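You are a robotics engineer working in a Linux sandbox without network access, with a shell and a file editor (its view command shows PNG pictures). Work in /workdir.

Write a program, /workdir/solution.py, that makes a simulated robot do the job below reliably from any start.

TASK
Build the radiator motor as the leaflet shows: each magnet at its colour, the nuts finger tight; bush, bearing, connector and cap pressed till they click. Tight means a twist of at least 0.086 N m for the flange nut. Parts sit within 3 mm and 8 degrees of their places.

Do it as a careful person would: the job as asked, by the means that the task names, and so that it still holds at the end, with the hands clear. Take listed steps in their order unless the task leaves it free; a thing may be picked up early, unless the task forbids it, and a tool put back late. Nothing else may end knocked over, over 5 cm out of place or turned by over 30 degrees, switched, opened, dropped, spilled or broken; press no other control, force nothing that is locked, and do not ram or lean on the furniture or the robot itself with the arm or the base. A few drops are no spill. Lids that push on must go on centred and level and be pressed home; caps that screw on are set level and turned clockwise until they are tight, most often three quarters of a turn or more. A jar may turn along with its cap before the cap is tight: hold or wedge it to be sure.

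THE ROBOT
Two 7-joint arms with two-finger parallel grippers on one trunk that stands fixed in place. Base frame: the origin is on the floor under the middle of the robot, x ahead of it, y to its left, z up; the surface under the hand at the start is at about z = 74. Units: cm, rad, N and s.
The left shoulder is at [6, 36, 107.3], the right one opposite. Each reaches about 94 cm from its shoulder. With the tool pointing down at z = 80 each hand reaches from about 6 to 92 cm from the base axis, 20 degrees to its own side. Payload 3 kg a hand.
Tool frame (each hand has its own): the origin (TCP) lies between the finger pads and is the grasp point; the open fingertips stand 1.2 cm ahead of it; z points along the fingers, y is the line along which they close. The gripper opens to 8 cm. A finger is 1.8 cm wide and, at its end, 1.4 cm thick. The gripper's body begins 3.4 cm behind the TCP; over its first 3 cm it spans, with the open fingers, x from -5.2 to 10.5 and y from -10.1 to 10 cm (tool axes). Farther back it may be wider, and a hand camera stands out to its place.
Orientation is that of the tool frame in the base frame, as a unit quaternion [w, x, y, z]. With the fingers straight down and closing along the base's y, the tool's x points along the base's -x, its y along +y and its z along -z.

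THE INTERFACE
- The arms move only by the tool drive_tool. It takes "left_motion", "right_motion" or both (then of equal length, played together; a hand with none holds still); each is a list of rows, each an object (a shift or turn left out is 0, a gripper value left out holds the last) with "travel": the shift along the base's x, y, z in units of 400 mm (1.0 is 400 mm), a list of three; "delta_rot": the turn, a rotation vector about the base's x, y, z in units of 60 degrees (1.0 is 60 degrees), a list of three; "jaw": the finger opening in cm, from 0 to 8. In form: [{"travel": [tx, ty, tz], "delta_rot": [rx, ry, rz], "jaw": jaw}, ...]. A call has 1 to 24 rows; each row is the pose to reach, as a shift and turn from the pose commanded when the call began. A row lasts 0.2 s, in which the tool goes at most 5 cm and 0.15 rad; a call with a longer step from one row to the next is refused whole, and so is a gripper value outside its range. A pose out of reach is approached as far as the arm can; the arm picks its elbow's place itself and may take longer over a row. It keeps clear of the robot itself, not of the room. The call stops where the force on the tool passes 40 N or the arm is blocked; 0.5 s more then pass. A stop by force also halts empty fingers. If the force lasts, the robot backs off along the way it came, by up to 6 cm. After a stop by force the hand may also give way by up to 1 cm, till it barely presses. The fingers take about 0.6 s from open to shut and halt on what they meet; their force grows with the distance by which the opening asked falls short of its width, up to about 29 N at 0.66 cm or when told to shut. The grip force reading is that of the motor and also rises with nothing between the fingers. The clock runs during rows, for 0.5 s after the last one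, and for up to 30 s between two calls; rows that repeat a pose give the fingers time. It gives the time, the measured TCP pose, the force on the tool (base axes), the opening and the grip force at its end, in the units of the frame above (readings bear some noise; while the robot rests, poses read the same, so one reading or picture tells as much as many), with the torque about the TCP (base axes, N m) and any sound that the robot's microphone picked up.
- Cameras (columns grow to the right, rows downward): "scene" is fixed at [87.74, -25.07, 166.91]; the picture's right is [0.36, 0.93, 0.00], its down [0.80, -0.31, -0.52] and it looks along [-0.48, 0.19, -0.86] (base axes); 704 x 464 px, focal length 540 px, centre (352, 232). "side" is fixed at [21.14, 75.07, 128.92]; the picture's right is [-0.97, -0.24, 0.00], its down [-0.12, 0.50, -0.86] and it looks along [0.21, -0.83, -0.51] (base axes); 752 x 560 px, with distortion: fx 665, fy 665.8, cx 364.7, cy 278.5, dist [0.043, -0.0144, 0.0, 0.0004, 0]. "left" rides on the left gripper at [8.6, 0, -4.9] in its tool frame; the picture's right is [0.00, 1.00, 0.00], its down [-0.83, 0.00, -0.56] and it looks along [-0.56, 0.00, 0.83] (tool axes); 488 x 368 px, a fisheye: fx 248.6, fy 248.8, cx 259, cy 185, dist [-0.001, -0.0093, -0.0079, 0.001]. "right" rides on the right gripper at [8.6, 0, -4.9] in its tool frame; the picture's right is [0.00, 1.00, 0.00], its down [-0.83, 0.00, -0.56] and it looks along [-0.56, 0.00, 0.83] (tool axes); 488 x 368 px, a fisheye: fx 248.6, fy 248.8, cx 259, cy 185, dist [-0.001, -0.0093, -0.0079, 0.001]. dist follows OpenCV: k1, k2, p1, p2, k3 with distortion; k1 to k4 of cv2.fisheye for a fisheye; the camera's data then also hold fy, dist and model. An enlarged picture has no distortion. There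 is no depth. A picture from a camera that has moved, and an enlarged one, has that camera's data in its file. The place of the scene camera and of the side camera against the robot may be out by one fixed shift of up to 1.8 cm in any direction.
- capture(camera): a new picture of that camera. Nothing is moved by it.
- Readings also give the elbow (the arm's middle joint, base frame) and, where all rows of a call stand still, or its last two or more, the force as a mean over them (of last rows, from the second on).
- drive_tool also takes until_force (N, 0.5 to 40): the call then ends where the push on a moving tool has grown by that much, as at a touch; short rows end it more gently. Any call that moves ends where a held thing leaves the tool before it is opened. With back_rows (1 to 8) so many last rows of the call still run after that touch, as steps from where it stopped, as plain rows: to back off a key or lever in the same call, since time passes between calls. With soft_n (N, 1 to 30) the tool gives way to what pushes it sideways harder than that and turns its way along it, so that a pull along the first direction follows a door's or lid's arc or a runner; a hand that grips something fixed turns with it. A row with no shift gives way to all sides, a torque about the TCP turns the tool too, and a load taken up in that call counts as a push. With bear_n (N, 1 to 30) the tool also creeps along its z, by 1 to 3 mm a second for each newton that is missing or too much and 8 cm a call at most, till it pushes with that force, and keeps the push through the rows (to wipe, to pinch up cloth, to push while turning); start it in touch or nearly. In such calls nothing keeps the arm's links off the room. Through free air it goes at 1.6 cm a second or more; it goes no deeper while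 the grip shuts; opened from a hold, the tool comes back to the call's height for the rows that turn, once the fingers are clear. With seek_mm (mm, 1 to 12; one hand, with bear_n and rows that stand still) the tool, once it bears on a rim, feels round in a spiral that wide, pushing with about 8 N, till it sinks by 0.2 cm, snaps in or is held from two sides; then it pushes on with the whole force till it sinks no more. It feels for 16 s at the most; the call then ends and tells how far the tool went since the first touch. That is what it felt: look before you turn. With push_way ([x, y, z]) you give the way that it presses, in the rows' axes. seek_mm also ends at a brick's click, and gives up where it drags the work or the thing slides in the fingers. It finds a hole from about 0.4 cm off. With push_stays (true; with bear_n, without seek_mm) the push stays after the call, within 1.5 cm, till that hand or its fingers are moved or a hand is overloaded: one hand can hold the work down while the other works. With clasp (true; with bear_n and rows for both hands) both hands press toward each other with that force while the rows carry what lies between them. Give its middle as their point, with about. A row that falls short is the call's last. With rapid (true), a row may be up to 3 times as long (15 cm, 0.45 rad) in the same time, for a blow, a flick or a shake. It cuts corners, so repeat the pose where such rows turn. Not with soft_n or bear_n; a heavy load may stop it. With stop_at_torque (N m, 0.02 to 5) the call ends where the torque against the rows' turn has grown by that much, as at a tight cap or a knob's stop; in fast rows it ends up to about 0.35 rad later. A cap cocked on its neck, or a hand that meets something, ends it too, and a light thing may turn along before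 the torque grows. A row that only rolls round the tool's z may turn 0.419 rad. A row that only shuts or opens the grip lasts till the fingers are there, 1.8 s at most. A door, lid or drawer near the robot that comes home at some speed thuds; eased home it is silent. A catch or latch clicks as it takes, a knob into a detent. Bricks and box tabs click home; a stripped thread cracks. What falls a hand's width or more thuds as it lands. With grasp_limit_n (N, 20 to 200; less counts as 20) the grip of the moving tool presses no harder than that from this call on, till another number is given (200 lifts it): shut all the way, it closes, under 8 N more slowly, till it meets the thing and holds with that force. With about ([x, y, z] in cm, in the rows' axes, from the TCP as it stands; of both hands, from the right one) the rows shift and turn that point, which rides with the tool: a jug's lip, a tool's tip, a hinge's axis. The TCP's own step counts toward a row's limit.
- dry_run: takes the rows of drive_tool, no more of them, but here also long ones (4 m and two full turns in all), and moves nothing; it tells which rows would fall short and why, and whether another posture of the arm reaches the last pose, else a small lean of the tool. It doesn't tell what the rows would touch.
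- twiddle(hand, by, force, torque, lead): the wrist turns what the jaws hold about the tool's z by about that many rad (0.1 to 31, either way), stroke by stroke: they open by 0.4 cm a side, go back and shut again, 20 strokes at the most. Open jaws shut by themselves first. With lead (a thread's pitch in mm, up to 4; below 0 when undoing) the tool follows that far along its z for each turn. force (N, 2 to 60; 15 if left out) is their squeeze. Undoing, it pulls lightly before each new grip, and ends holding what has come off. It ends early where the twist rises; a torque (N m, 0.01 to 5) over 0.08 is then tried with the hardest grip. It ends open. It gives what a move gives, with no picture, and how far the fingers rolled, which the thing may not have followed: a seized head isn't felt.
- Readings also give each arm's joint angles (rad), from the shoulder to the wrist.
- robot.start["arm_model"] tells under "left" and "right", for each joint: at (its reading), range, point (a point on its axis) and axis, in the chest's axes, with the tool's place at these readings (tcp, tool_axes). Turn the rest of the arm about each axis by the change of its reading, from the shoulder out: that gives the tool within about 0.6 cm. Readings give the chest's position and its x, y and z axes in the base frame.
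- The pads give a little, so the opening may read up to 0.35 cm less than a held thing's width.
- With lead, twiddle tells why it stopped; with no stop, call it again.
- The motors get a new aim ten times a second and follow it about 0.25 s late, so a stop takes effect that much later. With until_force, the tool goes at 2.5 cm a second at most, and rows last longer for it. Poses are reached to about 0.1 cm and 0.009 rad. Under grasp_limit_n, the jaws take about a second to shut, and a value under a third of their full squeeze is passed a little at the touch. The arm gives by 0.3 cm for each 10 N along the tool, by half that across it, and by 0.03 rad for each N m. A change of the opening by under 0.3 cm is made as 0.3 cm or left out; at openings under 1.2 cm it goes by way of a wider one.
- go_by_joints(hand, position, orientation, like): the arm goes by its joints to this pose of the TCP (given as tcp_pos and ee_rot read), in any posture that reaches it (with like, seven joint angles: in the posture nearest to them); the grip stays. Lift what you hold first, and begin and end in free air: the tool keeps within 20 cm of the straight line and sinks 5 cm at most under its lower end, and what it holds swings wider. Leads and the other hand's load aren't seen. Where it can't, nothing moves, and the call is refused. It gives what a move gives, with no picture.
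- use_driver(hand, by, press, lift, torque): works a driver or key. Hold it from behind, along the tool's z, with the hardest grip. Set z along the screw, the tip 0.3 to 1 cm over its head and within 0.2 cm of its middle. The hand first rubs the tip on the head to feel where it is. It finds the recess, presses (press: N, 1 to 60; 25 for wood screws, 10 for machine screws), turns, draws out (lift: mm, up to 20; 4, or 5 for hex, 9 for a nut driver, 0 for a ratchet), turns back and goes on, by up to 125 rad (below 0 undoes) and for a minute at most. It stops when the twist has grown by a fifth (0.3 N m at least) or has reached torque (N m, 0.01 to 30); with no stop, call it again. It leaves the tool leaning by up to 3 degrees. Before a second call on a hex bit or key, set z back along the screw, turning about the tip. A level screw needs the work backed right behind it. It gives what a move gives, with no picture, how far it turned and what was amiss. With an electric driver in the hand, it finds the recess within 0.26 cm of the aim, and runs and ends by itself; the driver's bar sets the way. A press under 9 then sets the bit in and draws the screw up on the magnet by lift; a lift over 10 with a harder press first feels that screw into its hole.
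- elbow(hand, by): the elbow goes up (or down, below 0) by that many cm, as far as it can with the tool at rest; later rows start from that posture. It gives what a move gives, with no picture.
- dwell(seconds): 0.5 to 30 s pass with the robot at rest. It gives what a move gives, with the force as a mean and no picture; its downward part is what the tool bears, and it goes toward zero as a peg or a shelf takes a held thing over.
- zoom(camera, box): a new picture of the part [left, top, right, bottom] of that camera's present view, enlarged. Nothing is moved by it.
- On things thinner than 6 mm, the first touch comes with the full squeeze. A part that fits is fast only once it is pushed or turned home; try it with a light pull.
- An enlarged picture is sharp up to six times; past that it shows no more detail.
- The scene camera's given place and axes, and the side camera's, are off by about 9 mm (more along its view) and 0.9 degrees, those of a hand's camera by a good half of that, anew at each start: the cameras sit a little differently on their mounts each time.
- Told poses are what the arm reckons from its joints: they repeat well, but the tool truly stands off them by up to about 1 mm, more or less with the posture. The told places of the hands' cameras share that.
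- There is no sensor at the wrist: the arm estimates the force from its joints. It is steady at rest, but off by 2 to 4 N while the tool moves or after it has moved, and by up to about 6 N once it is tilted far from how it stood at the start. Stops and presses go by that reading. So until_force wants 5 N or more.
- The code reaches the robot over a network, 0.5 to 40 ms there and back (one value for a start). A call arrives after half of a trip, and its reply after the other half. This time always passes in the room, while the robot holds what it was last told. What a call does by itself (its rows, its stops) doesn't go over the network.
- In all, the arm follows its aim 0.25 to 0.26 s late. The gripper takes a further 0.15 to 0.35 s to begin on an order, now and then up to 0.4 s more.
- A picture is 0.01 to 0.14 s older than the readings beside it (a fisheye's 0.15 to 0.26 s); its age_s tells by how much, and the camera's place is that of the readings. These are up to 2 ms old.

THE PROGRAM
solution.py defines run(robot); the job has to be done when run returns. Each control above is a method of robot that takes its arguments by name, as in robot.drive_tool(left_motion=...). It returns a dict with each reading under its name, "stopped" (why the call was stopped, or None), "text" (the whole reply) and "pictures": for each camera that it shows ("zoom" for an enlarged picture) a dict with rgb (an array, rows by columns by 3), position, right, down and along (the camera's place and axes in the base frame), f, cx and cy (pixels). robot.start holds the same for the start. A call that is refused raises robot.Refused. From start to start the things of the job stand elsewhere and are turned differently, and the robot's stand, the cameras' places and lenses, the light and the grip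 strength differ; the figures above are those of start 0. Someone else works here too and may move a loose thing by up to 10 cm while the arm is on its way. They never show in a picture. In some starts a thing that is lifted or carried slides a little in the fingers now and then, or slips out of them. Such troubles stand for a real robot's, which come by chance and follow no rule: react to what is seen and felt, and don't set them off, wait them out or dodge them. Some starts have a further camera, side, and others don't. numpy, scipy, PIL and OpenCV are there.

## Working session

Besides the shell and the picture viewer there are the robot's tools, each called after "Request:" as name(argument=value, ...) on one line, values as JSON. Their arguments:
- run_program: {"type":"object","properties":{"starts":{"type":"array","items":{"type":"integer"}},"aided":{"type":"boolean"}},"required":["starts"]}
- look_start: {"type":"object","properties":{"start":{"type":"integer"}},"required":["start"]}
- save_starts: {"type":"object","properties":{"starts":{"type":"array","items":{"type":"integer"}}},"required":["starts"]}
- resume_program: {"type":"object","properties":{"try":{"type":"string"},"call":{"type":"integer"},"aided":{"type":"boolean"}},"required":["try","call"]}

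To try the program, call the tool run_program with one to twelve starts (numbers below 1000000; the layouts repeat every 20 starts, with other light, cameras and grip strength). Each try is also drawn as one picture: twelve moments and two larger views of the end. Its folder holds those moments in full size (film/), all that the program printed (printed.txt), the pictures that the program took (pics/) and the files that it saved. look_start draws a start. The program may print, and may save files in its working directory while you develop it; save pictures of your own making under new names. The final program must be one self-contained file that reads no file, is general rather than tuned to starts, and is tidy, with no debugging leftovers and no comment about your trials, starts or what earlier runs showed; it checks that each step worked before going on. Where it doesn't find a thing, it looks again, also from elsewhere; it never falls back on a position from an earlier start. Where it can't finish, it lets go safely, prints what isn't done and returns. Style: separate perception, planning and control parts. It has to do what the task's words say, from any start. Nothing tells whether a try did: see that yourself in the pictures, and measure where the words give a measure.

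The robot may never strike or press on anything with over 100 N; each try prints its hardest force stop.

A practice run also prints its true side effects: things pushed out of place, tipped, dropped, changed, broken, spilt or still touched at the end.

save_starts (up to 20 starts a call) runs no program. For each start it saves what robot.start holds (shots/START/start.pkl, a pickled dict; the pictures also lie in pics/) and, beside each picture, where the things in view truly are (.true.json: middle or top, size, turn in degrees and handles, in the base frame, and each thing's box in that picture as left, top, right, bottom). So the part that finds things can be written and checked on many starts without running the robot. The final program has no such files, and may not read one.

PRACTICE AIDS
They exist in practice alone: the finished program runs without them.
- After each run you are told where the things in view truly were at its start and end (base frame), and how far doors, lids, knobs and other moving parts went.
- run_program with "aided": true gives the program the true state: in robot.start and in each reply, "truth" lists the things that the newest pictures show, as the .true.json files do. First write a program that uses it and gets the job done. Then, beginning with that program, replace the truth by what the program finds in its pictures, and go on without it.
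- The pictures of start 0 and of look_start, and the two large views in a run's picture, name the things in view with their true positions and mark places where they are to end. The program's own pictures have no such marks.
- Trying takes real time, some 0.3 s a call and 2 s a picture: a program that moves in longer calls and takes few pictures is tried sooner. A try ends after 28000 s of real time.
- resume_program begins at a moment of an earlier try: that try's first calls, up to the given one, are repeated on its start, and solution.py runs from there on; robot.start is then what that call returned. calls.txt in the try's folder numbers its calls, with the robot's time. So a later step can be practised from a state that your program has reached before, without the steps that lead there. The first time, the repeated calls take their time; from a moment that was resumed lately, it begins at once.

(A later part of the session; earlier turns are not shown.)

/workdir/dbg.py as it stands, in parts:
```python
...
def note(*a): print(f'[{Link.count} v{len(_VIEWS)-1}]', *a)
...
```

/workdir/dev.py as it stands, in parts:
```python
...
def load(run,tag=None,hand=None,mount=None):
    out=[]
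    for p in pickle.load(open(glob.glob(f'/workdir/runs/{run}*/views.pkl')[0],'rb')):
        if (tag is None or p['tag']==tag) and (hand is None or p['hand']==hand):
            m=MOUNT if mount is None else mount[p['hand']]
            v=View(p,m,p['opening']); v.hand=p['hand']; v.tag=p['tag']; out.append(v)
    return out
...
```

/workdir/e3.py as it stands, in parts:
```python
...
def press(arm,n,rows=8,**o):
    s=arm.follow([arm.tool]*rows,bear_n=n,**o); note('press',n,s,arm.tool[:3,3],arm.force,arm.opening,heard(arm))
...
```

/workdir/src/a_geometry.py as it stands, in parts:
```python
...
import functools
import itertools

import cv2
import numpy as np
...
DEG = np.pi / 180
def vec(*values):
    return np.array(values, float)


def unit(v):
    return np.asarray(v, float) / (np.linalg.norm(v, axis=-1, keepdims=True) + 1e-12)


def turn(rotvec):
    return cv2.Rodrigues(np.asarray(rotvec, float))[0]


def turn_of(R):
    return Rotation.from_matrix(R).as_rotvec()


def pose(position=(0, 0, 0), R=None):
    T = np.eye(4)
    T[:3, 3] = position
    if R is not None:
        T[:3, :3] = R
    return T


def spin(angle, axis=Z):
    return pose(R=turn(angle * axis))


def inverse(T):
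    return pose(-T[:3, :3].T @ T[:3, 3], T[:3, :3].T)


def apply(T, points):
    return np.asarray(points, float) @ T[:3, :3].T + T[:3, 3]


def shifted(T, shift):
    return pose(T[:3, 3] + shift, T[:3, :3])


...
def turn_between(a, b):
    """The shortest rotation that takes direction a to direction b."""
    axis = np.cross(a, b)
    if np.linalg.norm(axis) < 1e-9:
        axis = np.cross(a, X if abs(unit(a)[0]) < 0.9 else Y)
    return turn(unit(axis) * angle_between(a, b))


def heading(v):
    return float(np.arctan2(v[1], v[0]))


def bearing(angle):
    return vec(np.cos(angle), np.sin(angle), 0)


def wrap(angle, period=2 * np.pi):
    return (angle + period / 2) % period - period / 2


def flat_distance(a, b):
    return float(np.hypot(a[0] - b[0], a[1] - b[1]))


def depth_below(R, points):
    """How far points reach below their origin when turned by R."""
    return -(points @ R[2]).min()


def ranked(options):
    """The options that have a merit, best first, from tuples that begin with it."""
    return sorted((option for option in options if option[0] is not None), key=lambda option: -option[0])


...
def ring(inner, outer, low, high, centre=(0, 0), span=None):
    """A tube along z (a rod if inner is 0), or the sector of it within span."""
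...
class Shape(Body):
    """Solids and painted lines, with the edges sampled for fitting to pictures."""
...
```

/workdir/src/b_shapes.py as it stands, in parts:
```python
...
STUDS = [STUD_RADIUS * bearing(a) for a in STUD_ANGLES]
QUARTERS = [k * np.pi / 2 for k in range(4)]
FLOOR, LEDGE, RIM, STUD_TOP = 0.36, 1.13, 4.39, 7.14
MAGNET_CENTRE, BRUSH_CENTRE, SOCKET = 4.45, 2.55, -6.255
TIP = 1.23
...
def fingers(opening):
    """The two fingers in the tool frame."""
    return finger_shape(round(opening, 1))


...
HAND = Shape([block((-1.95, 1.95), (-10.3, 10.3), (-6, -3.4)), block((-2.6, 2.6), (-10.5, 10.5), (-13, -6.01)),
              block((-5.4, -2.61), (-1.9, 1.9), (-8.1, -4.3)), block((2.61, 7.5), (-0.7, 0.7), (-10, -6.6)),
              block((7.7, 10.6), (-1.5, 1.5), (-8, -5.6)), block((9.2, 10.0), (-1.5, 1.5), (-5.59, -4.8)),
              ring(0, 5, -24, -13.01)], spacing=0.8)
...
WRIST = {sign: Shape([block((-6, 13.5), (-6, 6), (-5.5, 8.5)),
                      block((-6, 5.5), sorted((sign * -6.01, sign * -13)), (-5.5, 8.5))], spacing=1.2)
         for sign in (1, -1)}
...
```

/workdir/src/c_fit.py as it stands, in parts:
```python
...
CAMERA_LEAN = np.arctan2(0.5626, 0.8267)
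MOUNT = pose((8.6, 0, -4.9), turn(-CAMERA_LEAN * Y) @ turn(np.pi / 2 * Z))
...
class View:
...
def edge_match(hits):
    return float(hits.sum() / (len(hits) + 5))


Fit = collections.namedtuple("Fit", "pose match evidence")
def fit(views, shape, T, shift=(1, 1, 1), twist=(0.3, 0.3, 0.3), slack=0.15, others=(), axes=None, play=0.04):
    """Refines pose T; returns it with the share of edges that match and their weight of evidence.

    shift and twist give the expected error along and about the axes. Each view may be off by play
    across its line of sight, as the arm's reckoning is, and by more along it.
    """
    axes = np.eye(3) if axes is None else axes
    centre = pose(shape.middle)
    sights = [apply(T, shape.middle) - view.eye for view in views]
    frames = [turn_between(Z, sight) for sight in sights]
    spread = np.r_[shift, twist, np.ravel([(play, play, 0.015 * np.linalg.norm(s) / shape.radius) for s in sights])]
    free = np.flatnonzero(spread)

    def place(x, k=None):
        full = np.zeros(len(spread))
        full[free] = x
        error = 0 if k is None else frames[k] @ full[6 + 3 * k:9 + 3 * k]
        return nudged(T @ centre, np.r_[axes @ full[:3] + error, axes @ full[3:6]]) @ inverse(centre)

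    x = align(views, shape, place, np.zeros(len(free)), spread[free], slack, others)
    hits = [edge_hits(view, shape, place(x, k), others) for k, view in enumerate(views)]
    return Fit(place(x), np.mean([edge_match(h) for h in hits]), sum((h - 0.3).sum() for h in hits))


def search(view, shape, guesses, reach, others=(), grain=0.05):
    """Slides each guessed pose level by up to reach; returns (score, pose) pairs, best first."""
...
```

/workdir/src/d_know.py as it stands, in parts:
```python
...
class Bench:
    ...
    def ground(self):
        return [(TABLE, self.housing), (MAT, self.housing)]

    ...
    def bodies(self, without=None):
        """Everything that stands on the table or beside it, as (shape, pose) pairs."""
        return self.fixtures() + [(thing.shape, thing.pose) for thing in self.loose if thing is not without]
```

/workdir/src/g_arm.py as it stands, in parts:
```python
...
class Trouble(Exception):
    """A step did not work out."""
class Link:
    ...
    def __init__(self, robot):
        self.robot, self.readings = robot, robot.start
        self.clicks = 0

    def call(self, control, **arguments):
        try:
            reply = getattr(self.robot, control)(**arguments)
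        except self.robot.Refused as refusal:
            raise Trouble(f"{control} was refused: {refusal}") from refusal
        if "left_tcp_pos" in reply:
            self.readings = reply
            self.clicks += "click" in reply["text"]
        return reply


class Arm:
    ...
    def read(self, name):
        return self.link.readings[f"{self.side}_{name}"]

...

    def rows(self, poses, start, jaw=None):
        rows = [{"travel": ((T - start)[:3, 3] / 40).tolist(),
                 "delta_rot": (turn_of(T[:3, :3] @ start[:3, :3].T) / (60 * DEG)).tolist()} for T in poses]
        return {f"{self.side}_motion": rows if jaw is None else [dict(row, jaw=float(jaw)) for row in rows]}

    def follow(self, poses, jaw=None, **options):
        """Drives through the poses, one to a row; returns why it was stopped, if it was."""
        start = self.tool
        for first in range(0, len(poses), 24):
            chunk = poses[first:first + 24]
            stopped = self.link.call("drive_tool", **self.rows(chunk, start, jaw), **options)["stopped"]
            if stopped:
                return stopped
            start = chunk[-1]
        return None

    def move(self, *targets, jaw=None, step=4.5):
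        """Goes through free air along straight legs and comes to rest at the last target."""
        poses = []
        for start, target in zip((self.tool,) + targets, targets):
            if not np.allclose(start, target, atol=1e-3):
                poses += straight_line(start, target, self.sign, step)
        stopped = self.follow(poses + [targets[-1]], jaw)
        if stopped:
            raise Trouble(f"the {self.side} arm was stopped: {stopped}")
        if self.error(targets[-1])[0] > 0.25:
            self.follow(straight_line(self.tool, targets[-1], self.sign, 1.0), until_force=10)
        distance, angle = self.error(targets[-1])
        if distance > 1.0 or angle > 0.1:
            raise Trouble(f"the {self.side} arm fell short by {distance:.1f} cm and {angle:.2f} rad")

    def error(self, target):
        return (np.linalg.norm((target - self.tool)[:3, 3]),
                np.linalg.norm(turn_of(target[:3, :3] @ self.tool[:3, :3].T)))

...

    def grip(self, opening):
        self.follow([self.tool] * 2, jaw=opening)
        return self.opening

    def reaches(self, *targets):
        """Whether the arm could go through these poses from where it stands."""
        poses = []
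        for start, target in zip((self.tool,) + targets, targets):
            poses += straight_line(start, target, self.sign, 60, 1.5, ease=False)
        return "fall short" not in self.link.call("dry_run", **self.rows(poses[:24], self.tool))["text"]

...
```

View /workdir/pics/v.png

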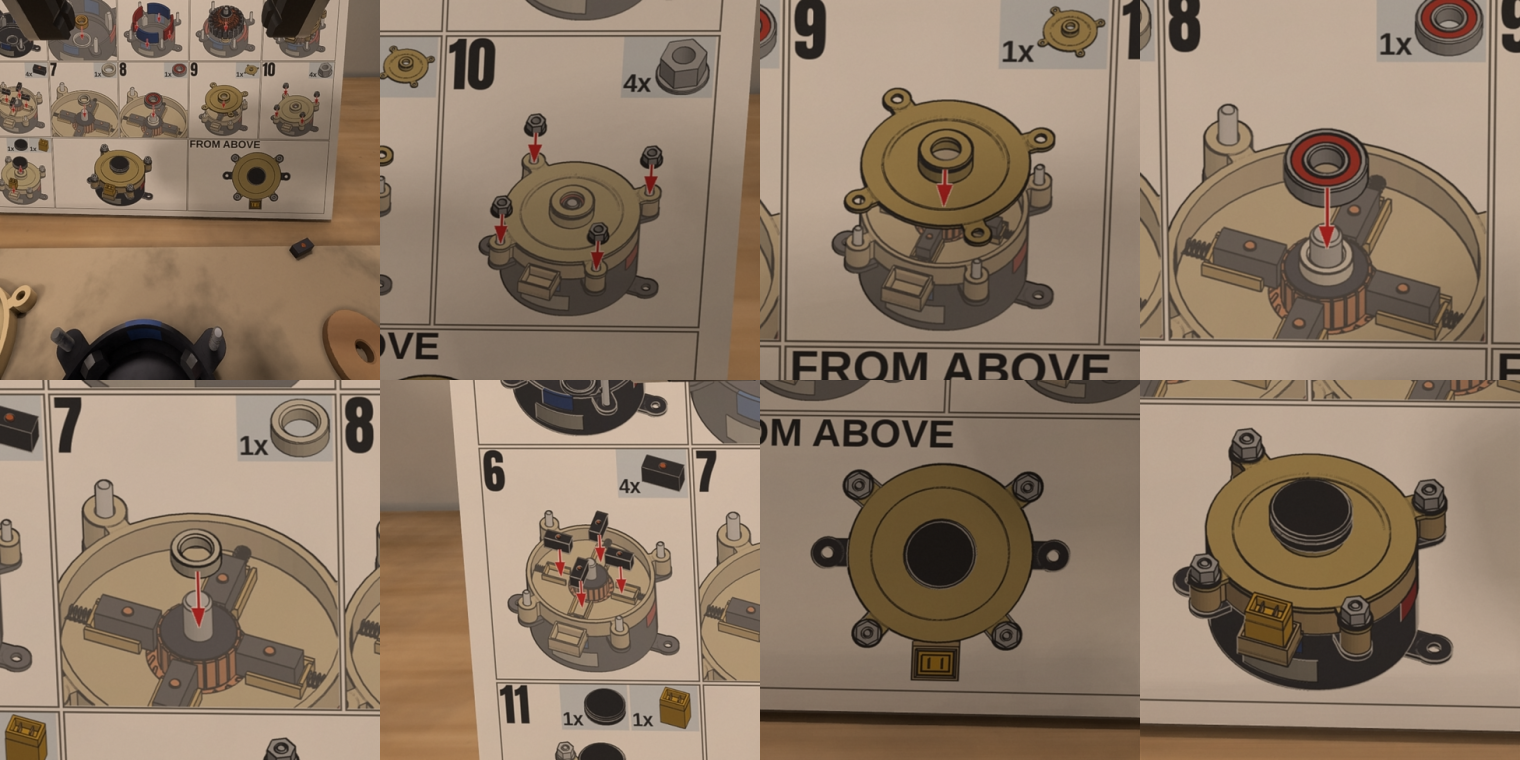

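```bash
cd /workdir && python3 - <<'EOF'
import json,glob,numpy as np
for s in range(20):
    T={}
    for f in glob.glob(f'shots/{s}/**/*.true.json',recursive=True):
        d=json.load(open(f)); d=d if isinstance(d,list) else d.get('things',d)
        for t in d:
            c=t.get('centre') or t.get('middle') or t.get('top')
            T[tuple(c)]=t
    H=[c for c,t in T.items() if 'shell' in t['name'] or 'housing' in t['name']]
    out=[]
    for c,t in T.items():
        if max(t['size'])>14: continue
        r=np.hypot(c[0]-6,abs(c[1])-36)
        if r<29 or c[0]>66 or t.get('tilt',0)>3: out.append(f"{t['name'].split()[-1]}({c[0]:.0f},{c[1]:.0f})r{r:.0f}"+(f"t{t['tilt']}" if t.get('tilt',0)>3 else ''))
    print(s,[round(x) for x in H[0][:2]] if H else None,' '.join(out))
EOF
```

```text
0 None magnet(33,14)r35t90 brush(34,-0)r46t38 spacer(31,-32)r26
1 None magnet(26,21)r26 brush(28,-20)r28 brush(53,-38)r47t35 spacer(26,-36)r20 shield(59,28)r54t9 nut(30,-24)r27
2 None magnet(32,12)r36t90 spacer(32,-45)r27
3 None magnet(27,24)r25 brush(27,-18)r28 bush(67,-29)r61
4 None magnet(31,36)r25 magnet(28,25)r25t77 brush(66,-20)r63 brush(28,-27)r24 nut(26,-20)r26
5 None brush(32,-27)r27 shield(39,36)r33t5
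6 None brush(65,-32)r59t45 brush(74,-41)r68 bearing(33,-34)r27
7 None magnet(31,45)r26t13 magnet(27,22)r25 brush(30,-25)r27
8 None magnet(26,29)r22 brush(26,-22)r25 brush(27,-38)r21 shield(45,42)r39t6 bearing(68,-25)r63 nut(27,-16)r29
9 None brush(68,-22)r63 spacer(79,-28)r73 bush(33,-28)r28
10 None magnet(27,17)r28 magnet(32,25)r28
11 None magnet(27,31)r21 magnet(28,10)r35t13 magnet(28,20)r28t90 brush(27,-22)r25 brush(74,-24)r69 spacer(32,-27)r28 bush(32,-33)r26t46
12 None magnet(33,30)r27 brush(32,-39)r27 bush(79,-26)r74 nut(30,-23)r28
13 None armature(61,-15)r59t22
14 None brush(68,-25)r62
15 None magnet(34,18)r33t78 magnet(32,27)r27 brush(34,-27)r30t35
16 None magnet(34,34)r28 magnet(31,5)r39t88 armature(56,-26)r51t22 brush(32,-45)r27t180 spacer(28,-28)r23 bearing(28,-23)r25
17 None magnet(41,32)r35t90 brush(72,-34)r66
18 None brush(34,-42)r29 bearing(53,-38)r47t30
19 None magnet(39,31)r33t90 brush(65,-33)r59t42 brush(66,-49)r62 shield(56,30)r50t8 nut(32,-31)r26
```

```bash
cd /workdir && cat > src/f_plan.py <<'EOF'


# =============================================================================
# Planning: tool attitudes, reach, clearance and paths
# =============================================================================

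DOWN = np.diag([-1.0, 1.0, -1.0])
SHOULDERS = {sign: vec(6, 36 * sign, 107.3) for sign in (1, -1)}
NEAREST, FARTHEST = 22.5, 70.5  # of the wrist from the shoulder, with the elbow off its end stops
CRUISE = 12  # the TCP's least height over the mat while it crosses the bench
WIDE_OPEN = 8.0


def attitude(yaw, lean=0.0, roll=0.0):
    """The tool pointing down, turned by yaw; a positive lean lifts the camera's side."""
    return turn(yaw * Z) @ turn(lean * Y) @ turn(roll * X) @ DOWN


def easy_yaw(position, sign):
    """The yaw at which the last joint of the left (sign 1) or right (-1) arm is at mid range."""
    return heading(position - SHOULDERS[sign]) - sign * 45 * DEG


def wrist_angles(T, sign):
    """Yaw, lean and roll of a tool pose, with the yaw unwound as the last joint has it."""
    R, middle = T[:3, :3] @ DOWN, easy_yaw(T[:3, 3], sign)
    return vec(middle + wrap(heading(R[:, 0]) - middle), np.arctan2(-R[2, 0], np.hypot(*R[:2, 0])),
               np.arctan2(R[2, 1], R[2, 2]))


def strain(tool, sign):
    """How far towards its end stop the last joint is turned, from 0 to about 1."""
    return abs(wrist_angles(tool, sign)[0] - easy_yaw(tool[:3, 3], sign)) / (160 * DEG)


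def wrist(tool, sign):
    """The wrist's pose when the elbow is up."""
    up, behind = -tool[:3, 2], apply(tool, -20.7 * Z)
    left = unit(np.cross(up, behind - SHOULDERS[sign]))
    ahead = np.cross(left, up)
    return pose(behind - 8.8 * ahead, np.stack([ahead, left, up], 1))


def in_reach(tool, sign):
    span = np.linalg.norm(wrist(tool, sign)[:3, 3] - SHOULDERS[sign])
    return NEAREST <= span <= FARTHEST and strain(tool, sign) < 0.93 and tool[2, 2] < -0.3


def unfolded(tool, sign):
    """The tool pose, pushed out level as far as it is too near the shoulder."""
    span = wrist(tool, sign)[:3, 3] - SHOULDERS[sign]
    missing = np.sqrt(max((NEAREST - 0.5) ** 2 - span[2] ** 2, 0)) - np.hypot(*span[:2])
    return shifted(tool, max(missing, 0) * bearing(heading(span)))


def straight_line(start, target, sign, step, turn_step=0.13, ease=False):
    a, b = wrist_angles(start, sign), wrist_angles(target, sign)
    shift = (target - start)[:3, 3]
    count = int(np.ceil(max(np.linalg.norm(shift) / step, np.linalg.norm(b - a) / turn_step, 1)))
    shares = list(np.arange(1, count + 1) / count)
    if ease and np.linalg.norm(shift) / count > 1:
        shares = [0.4 / count] + shares[:-1] + [1 - 0.35 / count, 1]
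    return [pose(start[:3, 3] + s * shift, attitude(*(a + s * (b - a)))) for s in shares]


def path(waypoints, sign, step=4.3):
    """The poses, one to a row, that lead through the waypoints in straight legs bent round the shoulder."""
    poses = [waypoints[0]]
    for start, target in zip(waypoints, waypoints[1:]):
        if not np.allclose(start, target, atol=1e-3):
            for T in straight_line(start, target, sign, step, ease=True):
                poses += straight_line(poses[-1], unfolded(T, sign), sign, 4.8, 0.14)
    return poses[1:]


class Space:
    """Obstacles, and the room that they leave to one arm's hand."""

    def __init__(self, bodies, sign):
        self.bodies = [(shape, inverse(T), apply(T, shape.points), apply(T, shape.middle)) for shape, T in bodies]
        self.sign = sign

    def gap(self, shape, T, limit):
        """The distance between the obstacles and a shape at T, if less than limit."""
        points, centre = apply(T, shape.points), apply(T, shape.middle)
        for other, back, corners, middle in self.bodies:
            if np.linalg.norm(middle - centre) > other.radius + shape.radius + limit:
                continue
            near = points[np.linalg.norm(points - middle, axis=1) < other.radius + limit]
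            if len(near):
                limit = min(limit, other.distance(apply(back, near)).min())
            near = corners[np.linalg.norm(corners - centre, axis=1) < shape.radius + limit]
            if len(near):
                limit = min(limit, shape.distance(apply(inverse(T), near)).min())
        return limit

    def room(self, tool, opening, limit=0.6):
        """The least of the gaps at the fingers and, less a margin, at the hand's body and the wrist."""
        limit = self.gap(WRIST[self.sign], wrist(tool, self.sign), limit + 1) - 1
        limit = self.gap(HAND, tool, limit + 0.4) - 0.4
        return self.gap(fingers(opening), tool, limit)

    def hides(self, points, eye):
        return np.any([shape.hides(apply(back, points), apply(back, eye)) for shape, back, _, _ in self.bodies], axis=0)


def route(start, target, opening, space, floor):
    """Waypoints up, across at least at height floor, and down to the target, clear of the obstacles."""
    for height, pull in ((0, 0), (0, 8), (6, 8), (12, 12), (20, 14)):
        z = max(floor + height, min(start[2, 3], target[2, 3]))
        over = [unfolded(shifted(T, max(z - T[2, 3], 0) * Z), space.sign) for T in (start, target)]
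        if pull:
            over[1:1] = [shifted(T, -pull * X * (T[0, 3] > 45)) for T in over]
        poses = path(over, space.sign, 3)
        ends = [space.room(T, opening) for T in (over[0], over[-1])]
        if all(space.room(T, opening) >= max(min(0.5, *ends) - 0.05, 0.02) for T in poses):
            return over + [target]
    return None


def viewpoint(point, distance, yaw, lean, dip=0.0):
    """The tool pose whose camera sees the point from that distance, dip above the picture's middle."""
    R = attitude(yaw, lean)
    sight = R @ turn(-(CAMERA_LEAN - dip) * Y) @ Z
    return pose(point - distance * sight - R @ MOUNT[:3, 3], R)


def lookouts(point, distance, yaw, space, floor):
    """Tool poses from which the camera looks down on a point; those nearest to the wish, with a free view, first."""
    options = [(-abs(turned) / 60 - abs(lean - 28) / 20 - extra / 5, viewpoint(point, distance + extra, yaw + turned * DEG, lean * DEG, 3 * DEG))
               for turned in range(-150, 181, 30) for lean in (28, 16, 4, -8, 42) for extra in (0, 4, 10)]
    marks, hidden = point + vec((0, 0, 1), (1.5, 0, 1), (-1.5, 0, 1), (0, 1.5, 1), (0, -1.5, 1)), []
    for _, tool in ranked(options):
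        if tool[2, 3] >= floor and in_reach(tool, space.sign) and space.room(tool, WIDE_OPEN) >= 0.6:
            if not space.hides(marks, apply(tool, MOUNT[:3, 3])).any():
                yield tool
            elif len(hidden) < 25:
                hidden.append(tool)
            else:
                break
    yield from hidden


# =============================================================================
# Planning: seats and grips
# =============================================================================

class Grip:
    """A way to hold a part: the tool's pose in the part's frame and the width between the pads."""

    def __init__(self, tool, width):
        self.tool, self.width = tool, width
        self.opened = max(width + 0.8, 1.4)


def grips_from_above(height, width, angles, centre=(0, 0)):
    """Grips along the part's axis with the fingertips at that height above its base."""
    return [Grip(pose((*centre, height + TIP), attitude(a)), width) for a in angles]


ROUND = np.arange(24) * 15 * DEG
HALVES = vec(0, np.pi)
GRIPS = {
    "bush": grips_from_above(0.57, 2.0, ROUND),
    "magnet": grips_from_above(2.25, 0.6, HALVES + np.pi / 2, (-0.04, 0)),
    "armature": grips_from_above(4.25, 2.8, ROUND),
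    "plate": [grip for a in (0, np.pi / 2, -np.pi / 2)
              for grip in grips_from_above(0.95, 0.43, HALVES + a + np.pi / 2, 4.83 * bearing(a)[:2])],
    "brush": grips_from_above(0.6, 0.88, HALVES),
    "spacer": grips_from_above(0.17, 1.7, ROUND),
    "bearing": grips_from_above(0.2, 2.6, ROUND),
    "shield": grips_from_above(0.5, 3.22, ROUND),
    "nut": grips_from_above(0.27, 1.21, np.arange(6) * 60 * DEG),
    "cap": grips_from_above(0.2, 4.0, ROUND),
    "connector": grips_from_above(1.5, 1.97, HALVES),
}
SYMMETRY = {"plate": [0], "shield": [0], "magnet": [0], "brush": HALVES, "connector": HALVES}
REVERSIBLE = ("bush", "spacer", "bearing", "magnet")

# Heights over its seat at which a part first meets the motor, from which it is safely in, and at which it is let go.
Way = collections.namedtuple("Way", "entry engaged release", defaults=[0.0])
WAYS = {
    "bush": Way(0.5, 0.36), "magnet": Way(3.25, 1.6, 1.15), "armature": Way(2.7, 1.1), "plate": Way(2.75, 0.4),
    "brush": Way(1.05, 0.25), "spacer": Way(1.57, 0.5), "bearing": Way(0.97, 0.6), "shield": Way(1.3, 0.3),
    "nut": Way(0.91, 0.74), "cap": Way(0.8, 0.66), "connector": Way(0.9, 0.68),
}
SNAP_FITS = ("bush", "bearing", "cap", "connector")


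def leaflet_steps(red_marks):
    """The leaflet's steps in their order: a part's name and the seats, in the housing's frame, that it fills."""
    pockets = {a: spin(a) @ pose((MAGNET_CENTRE, 0, LEDGE)) for a in QUARTERS}
    return [("bush", [pose(FLOOR * Z)]),
            ("red magnet", [seat for a, seat in pockets.items() if a in red_marks]),
            ("blue magnet", [seat for a, seat in pockets.items() if a not in red_marks]),
            ("armature", [pose(FLOOR * Z)]),
            ("plate", [pose(RIM * Z)]),
            ("brush", [spin(a) @ pose((BRUSH_CENTRE, 0, 4.68)) for a in QUARTERS]),
            ("spacer", [pose(5.8 * Z)]),
            ("bearing", [pose(6.42 * Z)]),
            ("shield", [pose(5.98 * Z)]),
            ("nut", [pose(stud + 6.25 * Z) for stud in STUDS]),
            ("cap", [pose(6.8 * Z)]),
            ("connector", [pose((SOCKET, 0, 4.7))])]


def pinches(thing):
    """Other ways to hold a part, in its frame: the closing axis, the width and the points that the pads may touch."""
    low, high = thing.shape.points.min(0), thing.shape.points.max(0)
    steps = np.linspace(0.1, 0.9, 7)
    if thing.kind in ("brush", "connector"):
        for k, axis in enumerate((X, Y, Z)):
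            shares = np.array([np.insert(pair, k, 0.5) for pair in itertools.product(steps, steps)])
            yield axis, (high - low)[k], low + shares * (high - low)
    elif thing.kind in ("bush", "spacer", "bearing", "nut", "cap"):
        across, grips = np.cross(Z, thing.pose[2, :3]), GRIPS[thing.kind]
        line = np.linspace(0.05, 0.95, 9)[:, None] * high[2] * Z
        if thing.tilt > 60 * DEG and np.linalg.norm(across) > 0.5:
            yield unit(across), 2 * high[0], line
        else:
            yield from ((grip.tool[:3, 1], grip.width, line) for grip in grips[:len(grips) // 2])
    else:
        for grip in GRIPS[thing.kind][::2]:
            tips = apply(grip.tool, TIP * Z)
            yield grip.tool[:3, 1], grip.width, tips + np.linspace(-0.1, min(high[2] - tips[2], 1.1), 9)[:, None] * Z
    if thing.kind == "magnet":
        yield Y, 5.48, vec(-0.62, 0, 0) + np.linspace(0.6, 2.28, 13)[:, None] * Z
        yield Z, 2.88, np.array([(x, y, 1.44) for x in (-0.2, 0, 0.2) for y in steps - 0.5])


class Planner:
    """Chooses grips and places for one arm, with the bench as it stands but for one thing."""

    def __init__(self, bench, thing, sign):
        self.bench, self.thing, self.sign = bench, thing, sign
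        self.space, self.ground = Space(bench.bodies(thing), sign), Space(bench.ground(), sign)

    def merit(self, tool, opening):
        """How good a pose is for the hand to come down to and work at; None if it cannot."""
        approach = [tool @ pose(-back * Z) for back in (0, 1.2, 3.5)]
        if not all(in_reach(T, self.sign) for T in approach[::2]) or self.ground.room(tool, opening, 0.1) < 0.07:
            return None
        room = 0.6
        for T in approach:
            room = self.space.room(T, opening, room)
            if room < 0.03:
                return None
        return room - 0.3 * strain(tool, self.sign) ** 2

    def seatings(self, seats, grip):
        """(merit, pose in the housing's frame, seat's index) for the ways in which the part may take a seat."""
        kind = self.thing.kind
        lift = pose(WAYS[kind].release * Z)
        poses = [(seat @ spin(a), k) for k, seat in enumerate(seats) for a in SYMMETRY.get(kind, ROUND)]
        return ranked((self.merit(self.bench.housing @ T @ lift @ grip.tool, grip.width + 0.5), T, k) for T, k in poses)

    def direct_grips(self, seats):
        """(merit, grip) for the grips that both take the part as it lies and bring it to a seat."""
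        options, seatings = [], None
        for grip in GRIPS[self.thing.kind]:
            tool = self.thing.pose @ grip.tool
            merit = self.merit(tool, grip.opened)
            if merit is not None:
                if seatings is None or self.thing.kind in ("plate", "shield", "magnet"):
                    seatings = self.seatings(seats, grip)
                if seatings:
                    options.append((merit + 0.5 * seatings[0][0] - abs(tool[2, 1]), grip))
        return ranked(options)

    def tipping_grips(self):
        """(merit, grip, lean and TCP height at letting go) for standing the part up, or at least moving it."""
        thing = self.thing
        floor = apply(thing.pose, thing.shape.points)[:, 2].min()
        floor = min(self.bench.level(thing.middle), floor + 0.1)
        options = [(2.0, grip, 0.0, grip.tool[2, 3] + 0.05) for grip in GRIPS[thing.kind]]
        for (axis, width, touch), side in itertools.product(pinches(thing), (1, -1)):
            closing, touch = side * thing.pose[:3, :3] @ axis, apply(thing.pose, touch)
            if abs(closing[2]) > 0.37:
                continue
            level = attitude(heading(closing) - np.pi / 2)
            leans = [(lean, attitude(0, lean), least_height(attitude(0, lean), width))
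                     for lean in np.arange(-40, 61, 4) * DEG]
            for lean in np.arange(-32, 49, 8) * DEG:
                R = turn(lean * closing) @ turn_between(level[:, 1], closing) @ level
                for tool, cover in pad_places(R, touch, floor + least_height(R, width)):
                    merit, *release = self.release(inverse(tool) @ thing.pose, leans)
                    if merit is not None and in_reach(tool, self.sign):
                        options.append((merit + 3 * min(cover, 0.6) - 0.3 * lean ** 2,
                                        Grip(inverse(thing.pose) @ tool, width), *release))
        itself, checked = Space([(thing.shape, pose())], self.sign), []
        for merit, grip, *release in ranked(options):
            room = self.merit(thing.pose @ grip.tool, grip.opened)
            if room is not None and itself.gap(fingers(grip.opened), grip.tool, 0.1) > 0.03:
                checked.append((merit + room, grip, *release))
                if len(checked) == 40:
                    break
        return ranked(checked)

    def release(self, inside, leans):
        """(merit, lean, TCP height) for letting go of the part so that it comes to rest as upright as can be."""
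        options = []
        for lean, R, lowest in leans:
            tilt = np.arccos(np.clip(R[2] @ inside[:3, 2], -1, 1))
            if self.thing.kind in REVERSIBLE:
                tilt = min(tilt, np.pi - tilt)
            quarters = round(tilt / (np.pi / 2))
            left = abs(tilt - quarters * np.pi / 2) / (13 * DEG if self.thing.kind == "magnet" else 24 * DEG)
            if left < 1:
                resting = depth_below(R @ inside[:3, :3], self.thing.shape.points) - R[2] @ inside[:3, 3] + 0.05
                drop = max(lowest - resting, 0)
                options.append((-10 * quarters - left ** 2 - (drop / 0.5) ** 2 - 0.3 * lean ** 2, lean, resting + drop))
        return (ranked(options) or [(None,)])[0]

    def free_spots(self):
        """Places on the mat on this arm's side, roomiest first."""
        housing = self.bench.housing
        post = Shape([ring(0, 0.3, 0.1, 4)], spacing=0.5)
        spots = [apply(housing, (x, self.sign * y, 0)) for x in np.arange(-12, 5, 2.0) for y in np.arange(4, 32, 2.0)]
        wanted = max(6.5, self.thing.shape.radius + 2)
        return ranked((self.space.gap(post, pose(spot), wanted) - 0.03 * flat_distance(spot, self.thing.middle), spot)
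                      for spot in spots if flat_distance(spot, SHOULDERS[self.sign]) > 33)

    def set_downs(self, grip, lean, height):
        """Tool poses at which to let go of the part on the mat, good ones first."""
        middle = apply(inverse(grip.tool), self.thing.shape.middle)
        for _, spot in self.free_spots()[:40:3]:
            options = []
            for yaw in ROUND[::2]:
                R = attitude(yaw, lean)
                tool = pose(spot - (R @ middle) * (1, 1, 0) + height * Z, R)
                merit = self.merit(tool, grip.opened + 0.6)
                if merit is not None and self.space.gap(self.thing.shape, tool @ inverse(grip.tool), 1) >= 1:
                    options.append((merit, tool))
            yield from (tool for _, tool in ranked(options)[:4])


def least_height(R, width):
    """How high over the ground the TCP has to stay, in attitude R with the fingers open round that width."""
    return max(depth_below(R, fingers(width + 0.8).points) + 0.13, depth_below(R, HAND.points) + 0.55)


def pad_places(R, touch, lowest):
    """Tool poses of attitude R, not under height lowest, with the share of the touch points that the pads cover."""
    for offset, rise in itertools.product((-0.6, -0.3, 0, 0.3, 0.6), (0, 0.3)):
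        tcp = touch.mean(0) + offset * R[:, 0] - 0.3 * R[:, 2]
        tool = pose(tcp + R[:, 2] * (max(lowest - tcp[2], 0) + rise) / R[2, 2], R)
        on_pad = apply(inverse(tool), touch)
        inset = np.min([0.9 - np.abs(on_pad[:, 0]), TIP - on_pad[:, 2], on_pad[:, 2] + 0.55], axis=0)
        cover = np.clip(inset / 0.3, 0, 1).mean()
        if cover > 0.12 and inset.max() > 0.22:
            yield tool, cover
EOF
python3 - <<'EOF'
p='/workdir/src/g_arm.py'; s=open(p).read()
s=s.replace('''        self.clicks = 0
''','''        self.snaps = 0
''')
s=s.replace('''            self.clicks += "click" in reply["text"]
''','''        self.snaps += bool(re.search("heard:.*(snap|click)", reply["text"]))
''')
a=s.index("    def rows(self, poses"); b=s.index("    def follow(")
s=s[:a]+'''    def rows(self, poses, start, jaw=None):
        rows, before = [], np.zeros(3)
        for T in poses:
            twist = turn_of(T[:3, :3] @ start[:3, :3].T)
            before = min((twist, twist - 2 * np.pi * unit(twist)), key=lambda t: np.linalg.norm(t - before))
            rows.append({"travel": ((T - start)[:3, 3] / 40).tolist(), "delta_rot": (before / (60 * DEG)).tolist()})
        return {f"{self.side}_motion": rows if jaw is None else [dict(row, jaw=float(jaw)) for row in rows]}

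'''+s[b:]
a=s.index("    def move(self"); b=s.index("    def error(")
s=s[:a]+'''    def move(self, *targets, jaw=None):
        """Goes through free air along straight legs and comes to rest at the last target."""
        target = unfolded(targets[-1], self.sign)
        stopped = self.follow(path((self.tool,) + targets, self.sign) + [target], jaw)
        if stopped:
            raise Trouble(f"the {self.side} arm was stopped: {stopped}")
        if self.error(target)[0] > 0.25:
            self.follow(straight_line(self.tool, target, self.sign, 1.0), until_force=10)
        distance, angle = self.error(target)
        if distance > 1.0 or angle > 0.1:
            raise Trouble(f"the {self.side} arm fell short by {distance:.1f} cm and {angle:.2f} rad")

    def raise_elbow(self):
        """Brings the elbow back over the line from the shoulder to the wrist, if it has drifted aside."""
        shoulder = SHOULDERS[self.sign]
        aside = (self.read("elbow") - shoulder) @ unit(np.cross(Z, wrist(self.tool, self.sign)[:3, 3] - shoulder))
        if abs(aside) > 8:
            self.link.call("elbow", hand=self.side, by=20)
            note("elbow", self.side, round(aside, 1), self.read("elbow"), self.read("joint angles"))

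'''+s[b:]
s=s.replace("straight_line(start, target, self.sign, 60, 1.5, ease=False)","straight_line(start, target, self.sign, 60, 1.5)")
s=s.replace('''    def grip(self, opening):
        self.follow([self.tool] * 2, jaw=opening)
        return self.opening
''','''    def press(self, force, **options):
        """Pushes along the fingers with that force for a moment."""
        self.follow([self.tool] * 8, bear_n=force, **options)

    def grip(self, opening):
        self.follow([self.tool] * 2, jaw=opening)
''')
open(p,'w').write(s)
p='/workdir/src/a_geometry.py'; s=open(p).read()
s=s.replace("import itertools\n","import itertools\nimport re\n")
open(p,'w').write(s)
p='/workdir/src/c_fit.py'; s=open(p).read()
s=s.replace("return Fit(place(x), np.mean([edge_match(h) for h in hits])","return Fit(place(x), min(edge_match(h) for h in hits)")
s=s.replace("returns it with the share of edges that match and their weight of evidence","returns it with the least share of edges that match in a view, and their weight of evidence")
open(p,'w').write(s)
EOF
```

```text
(no output)
```

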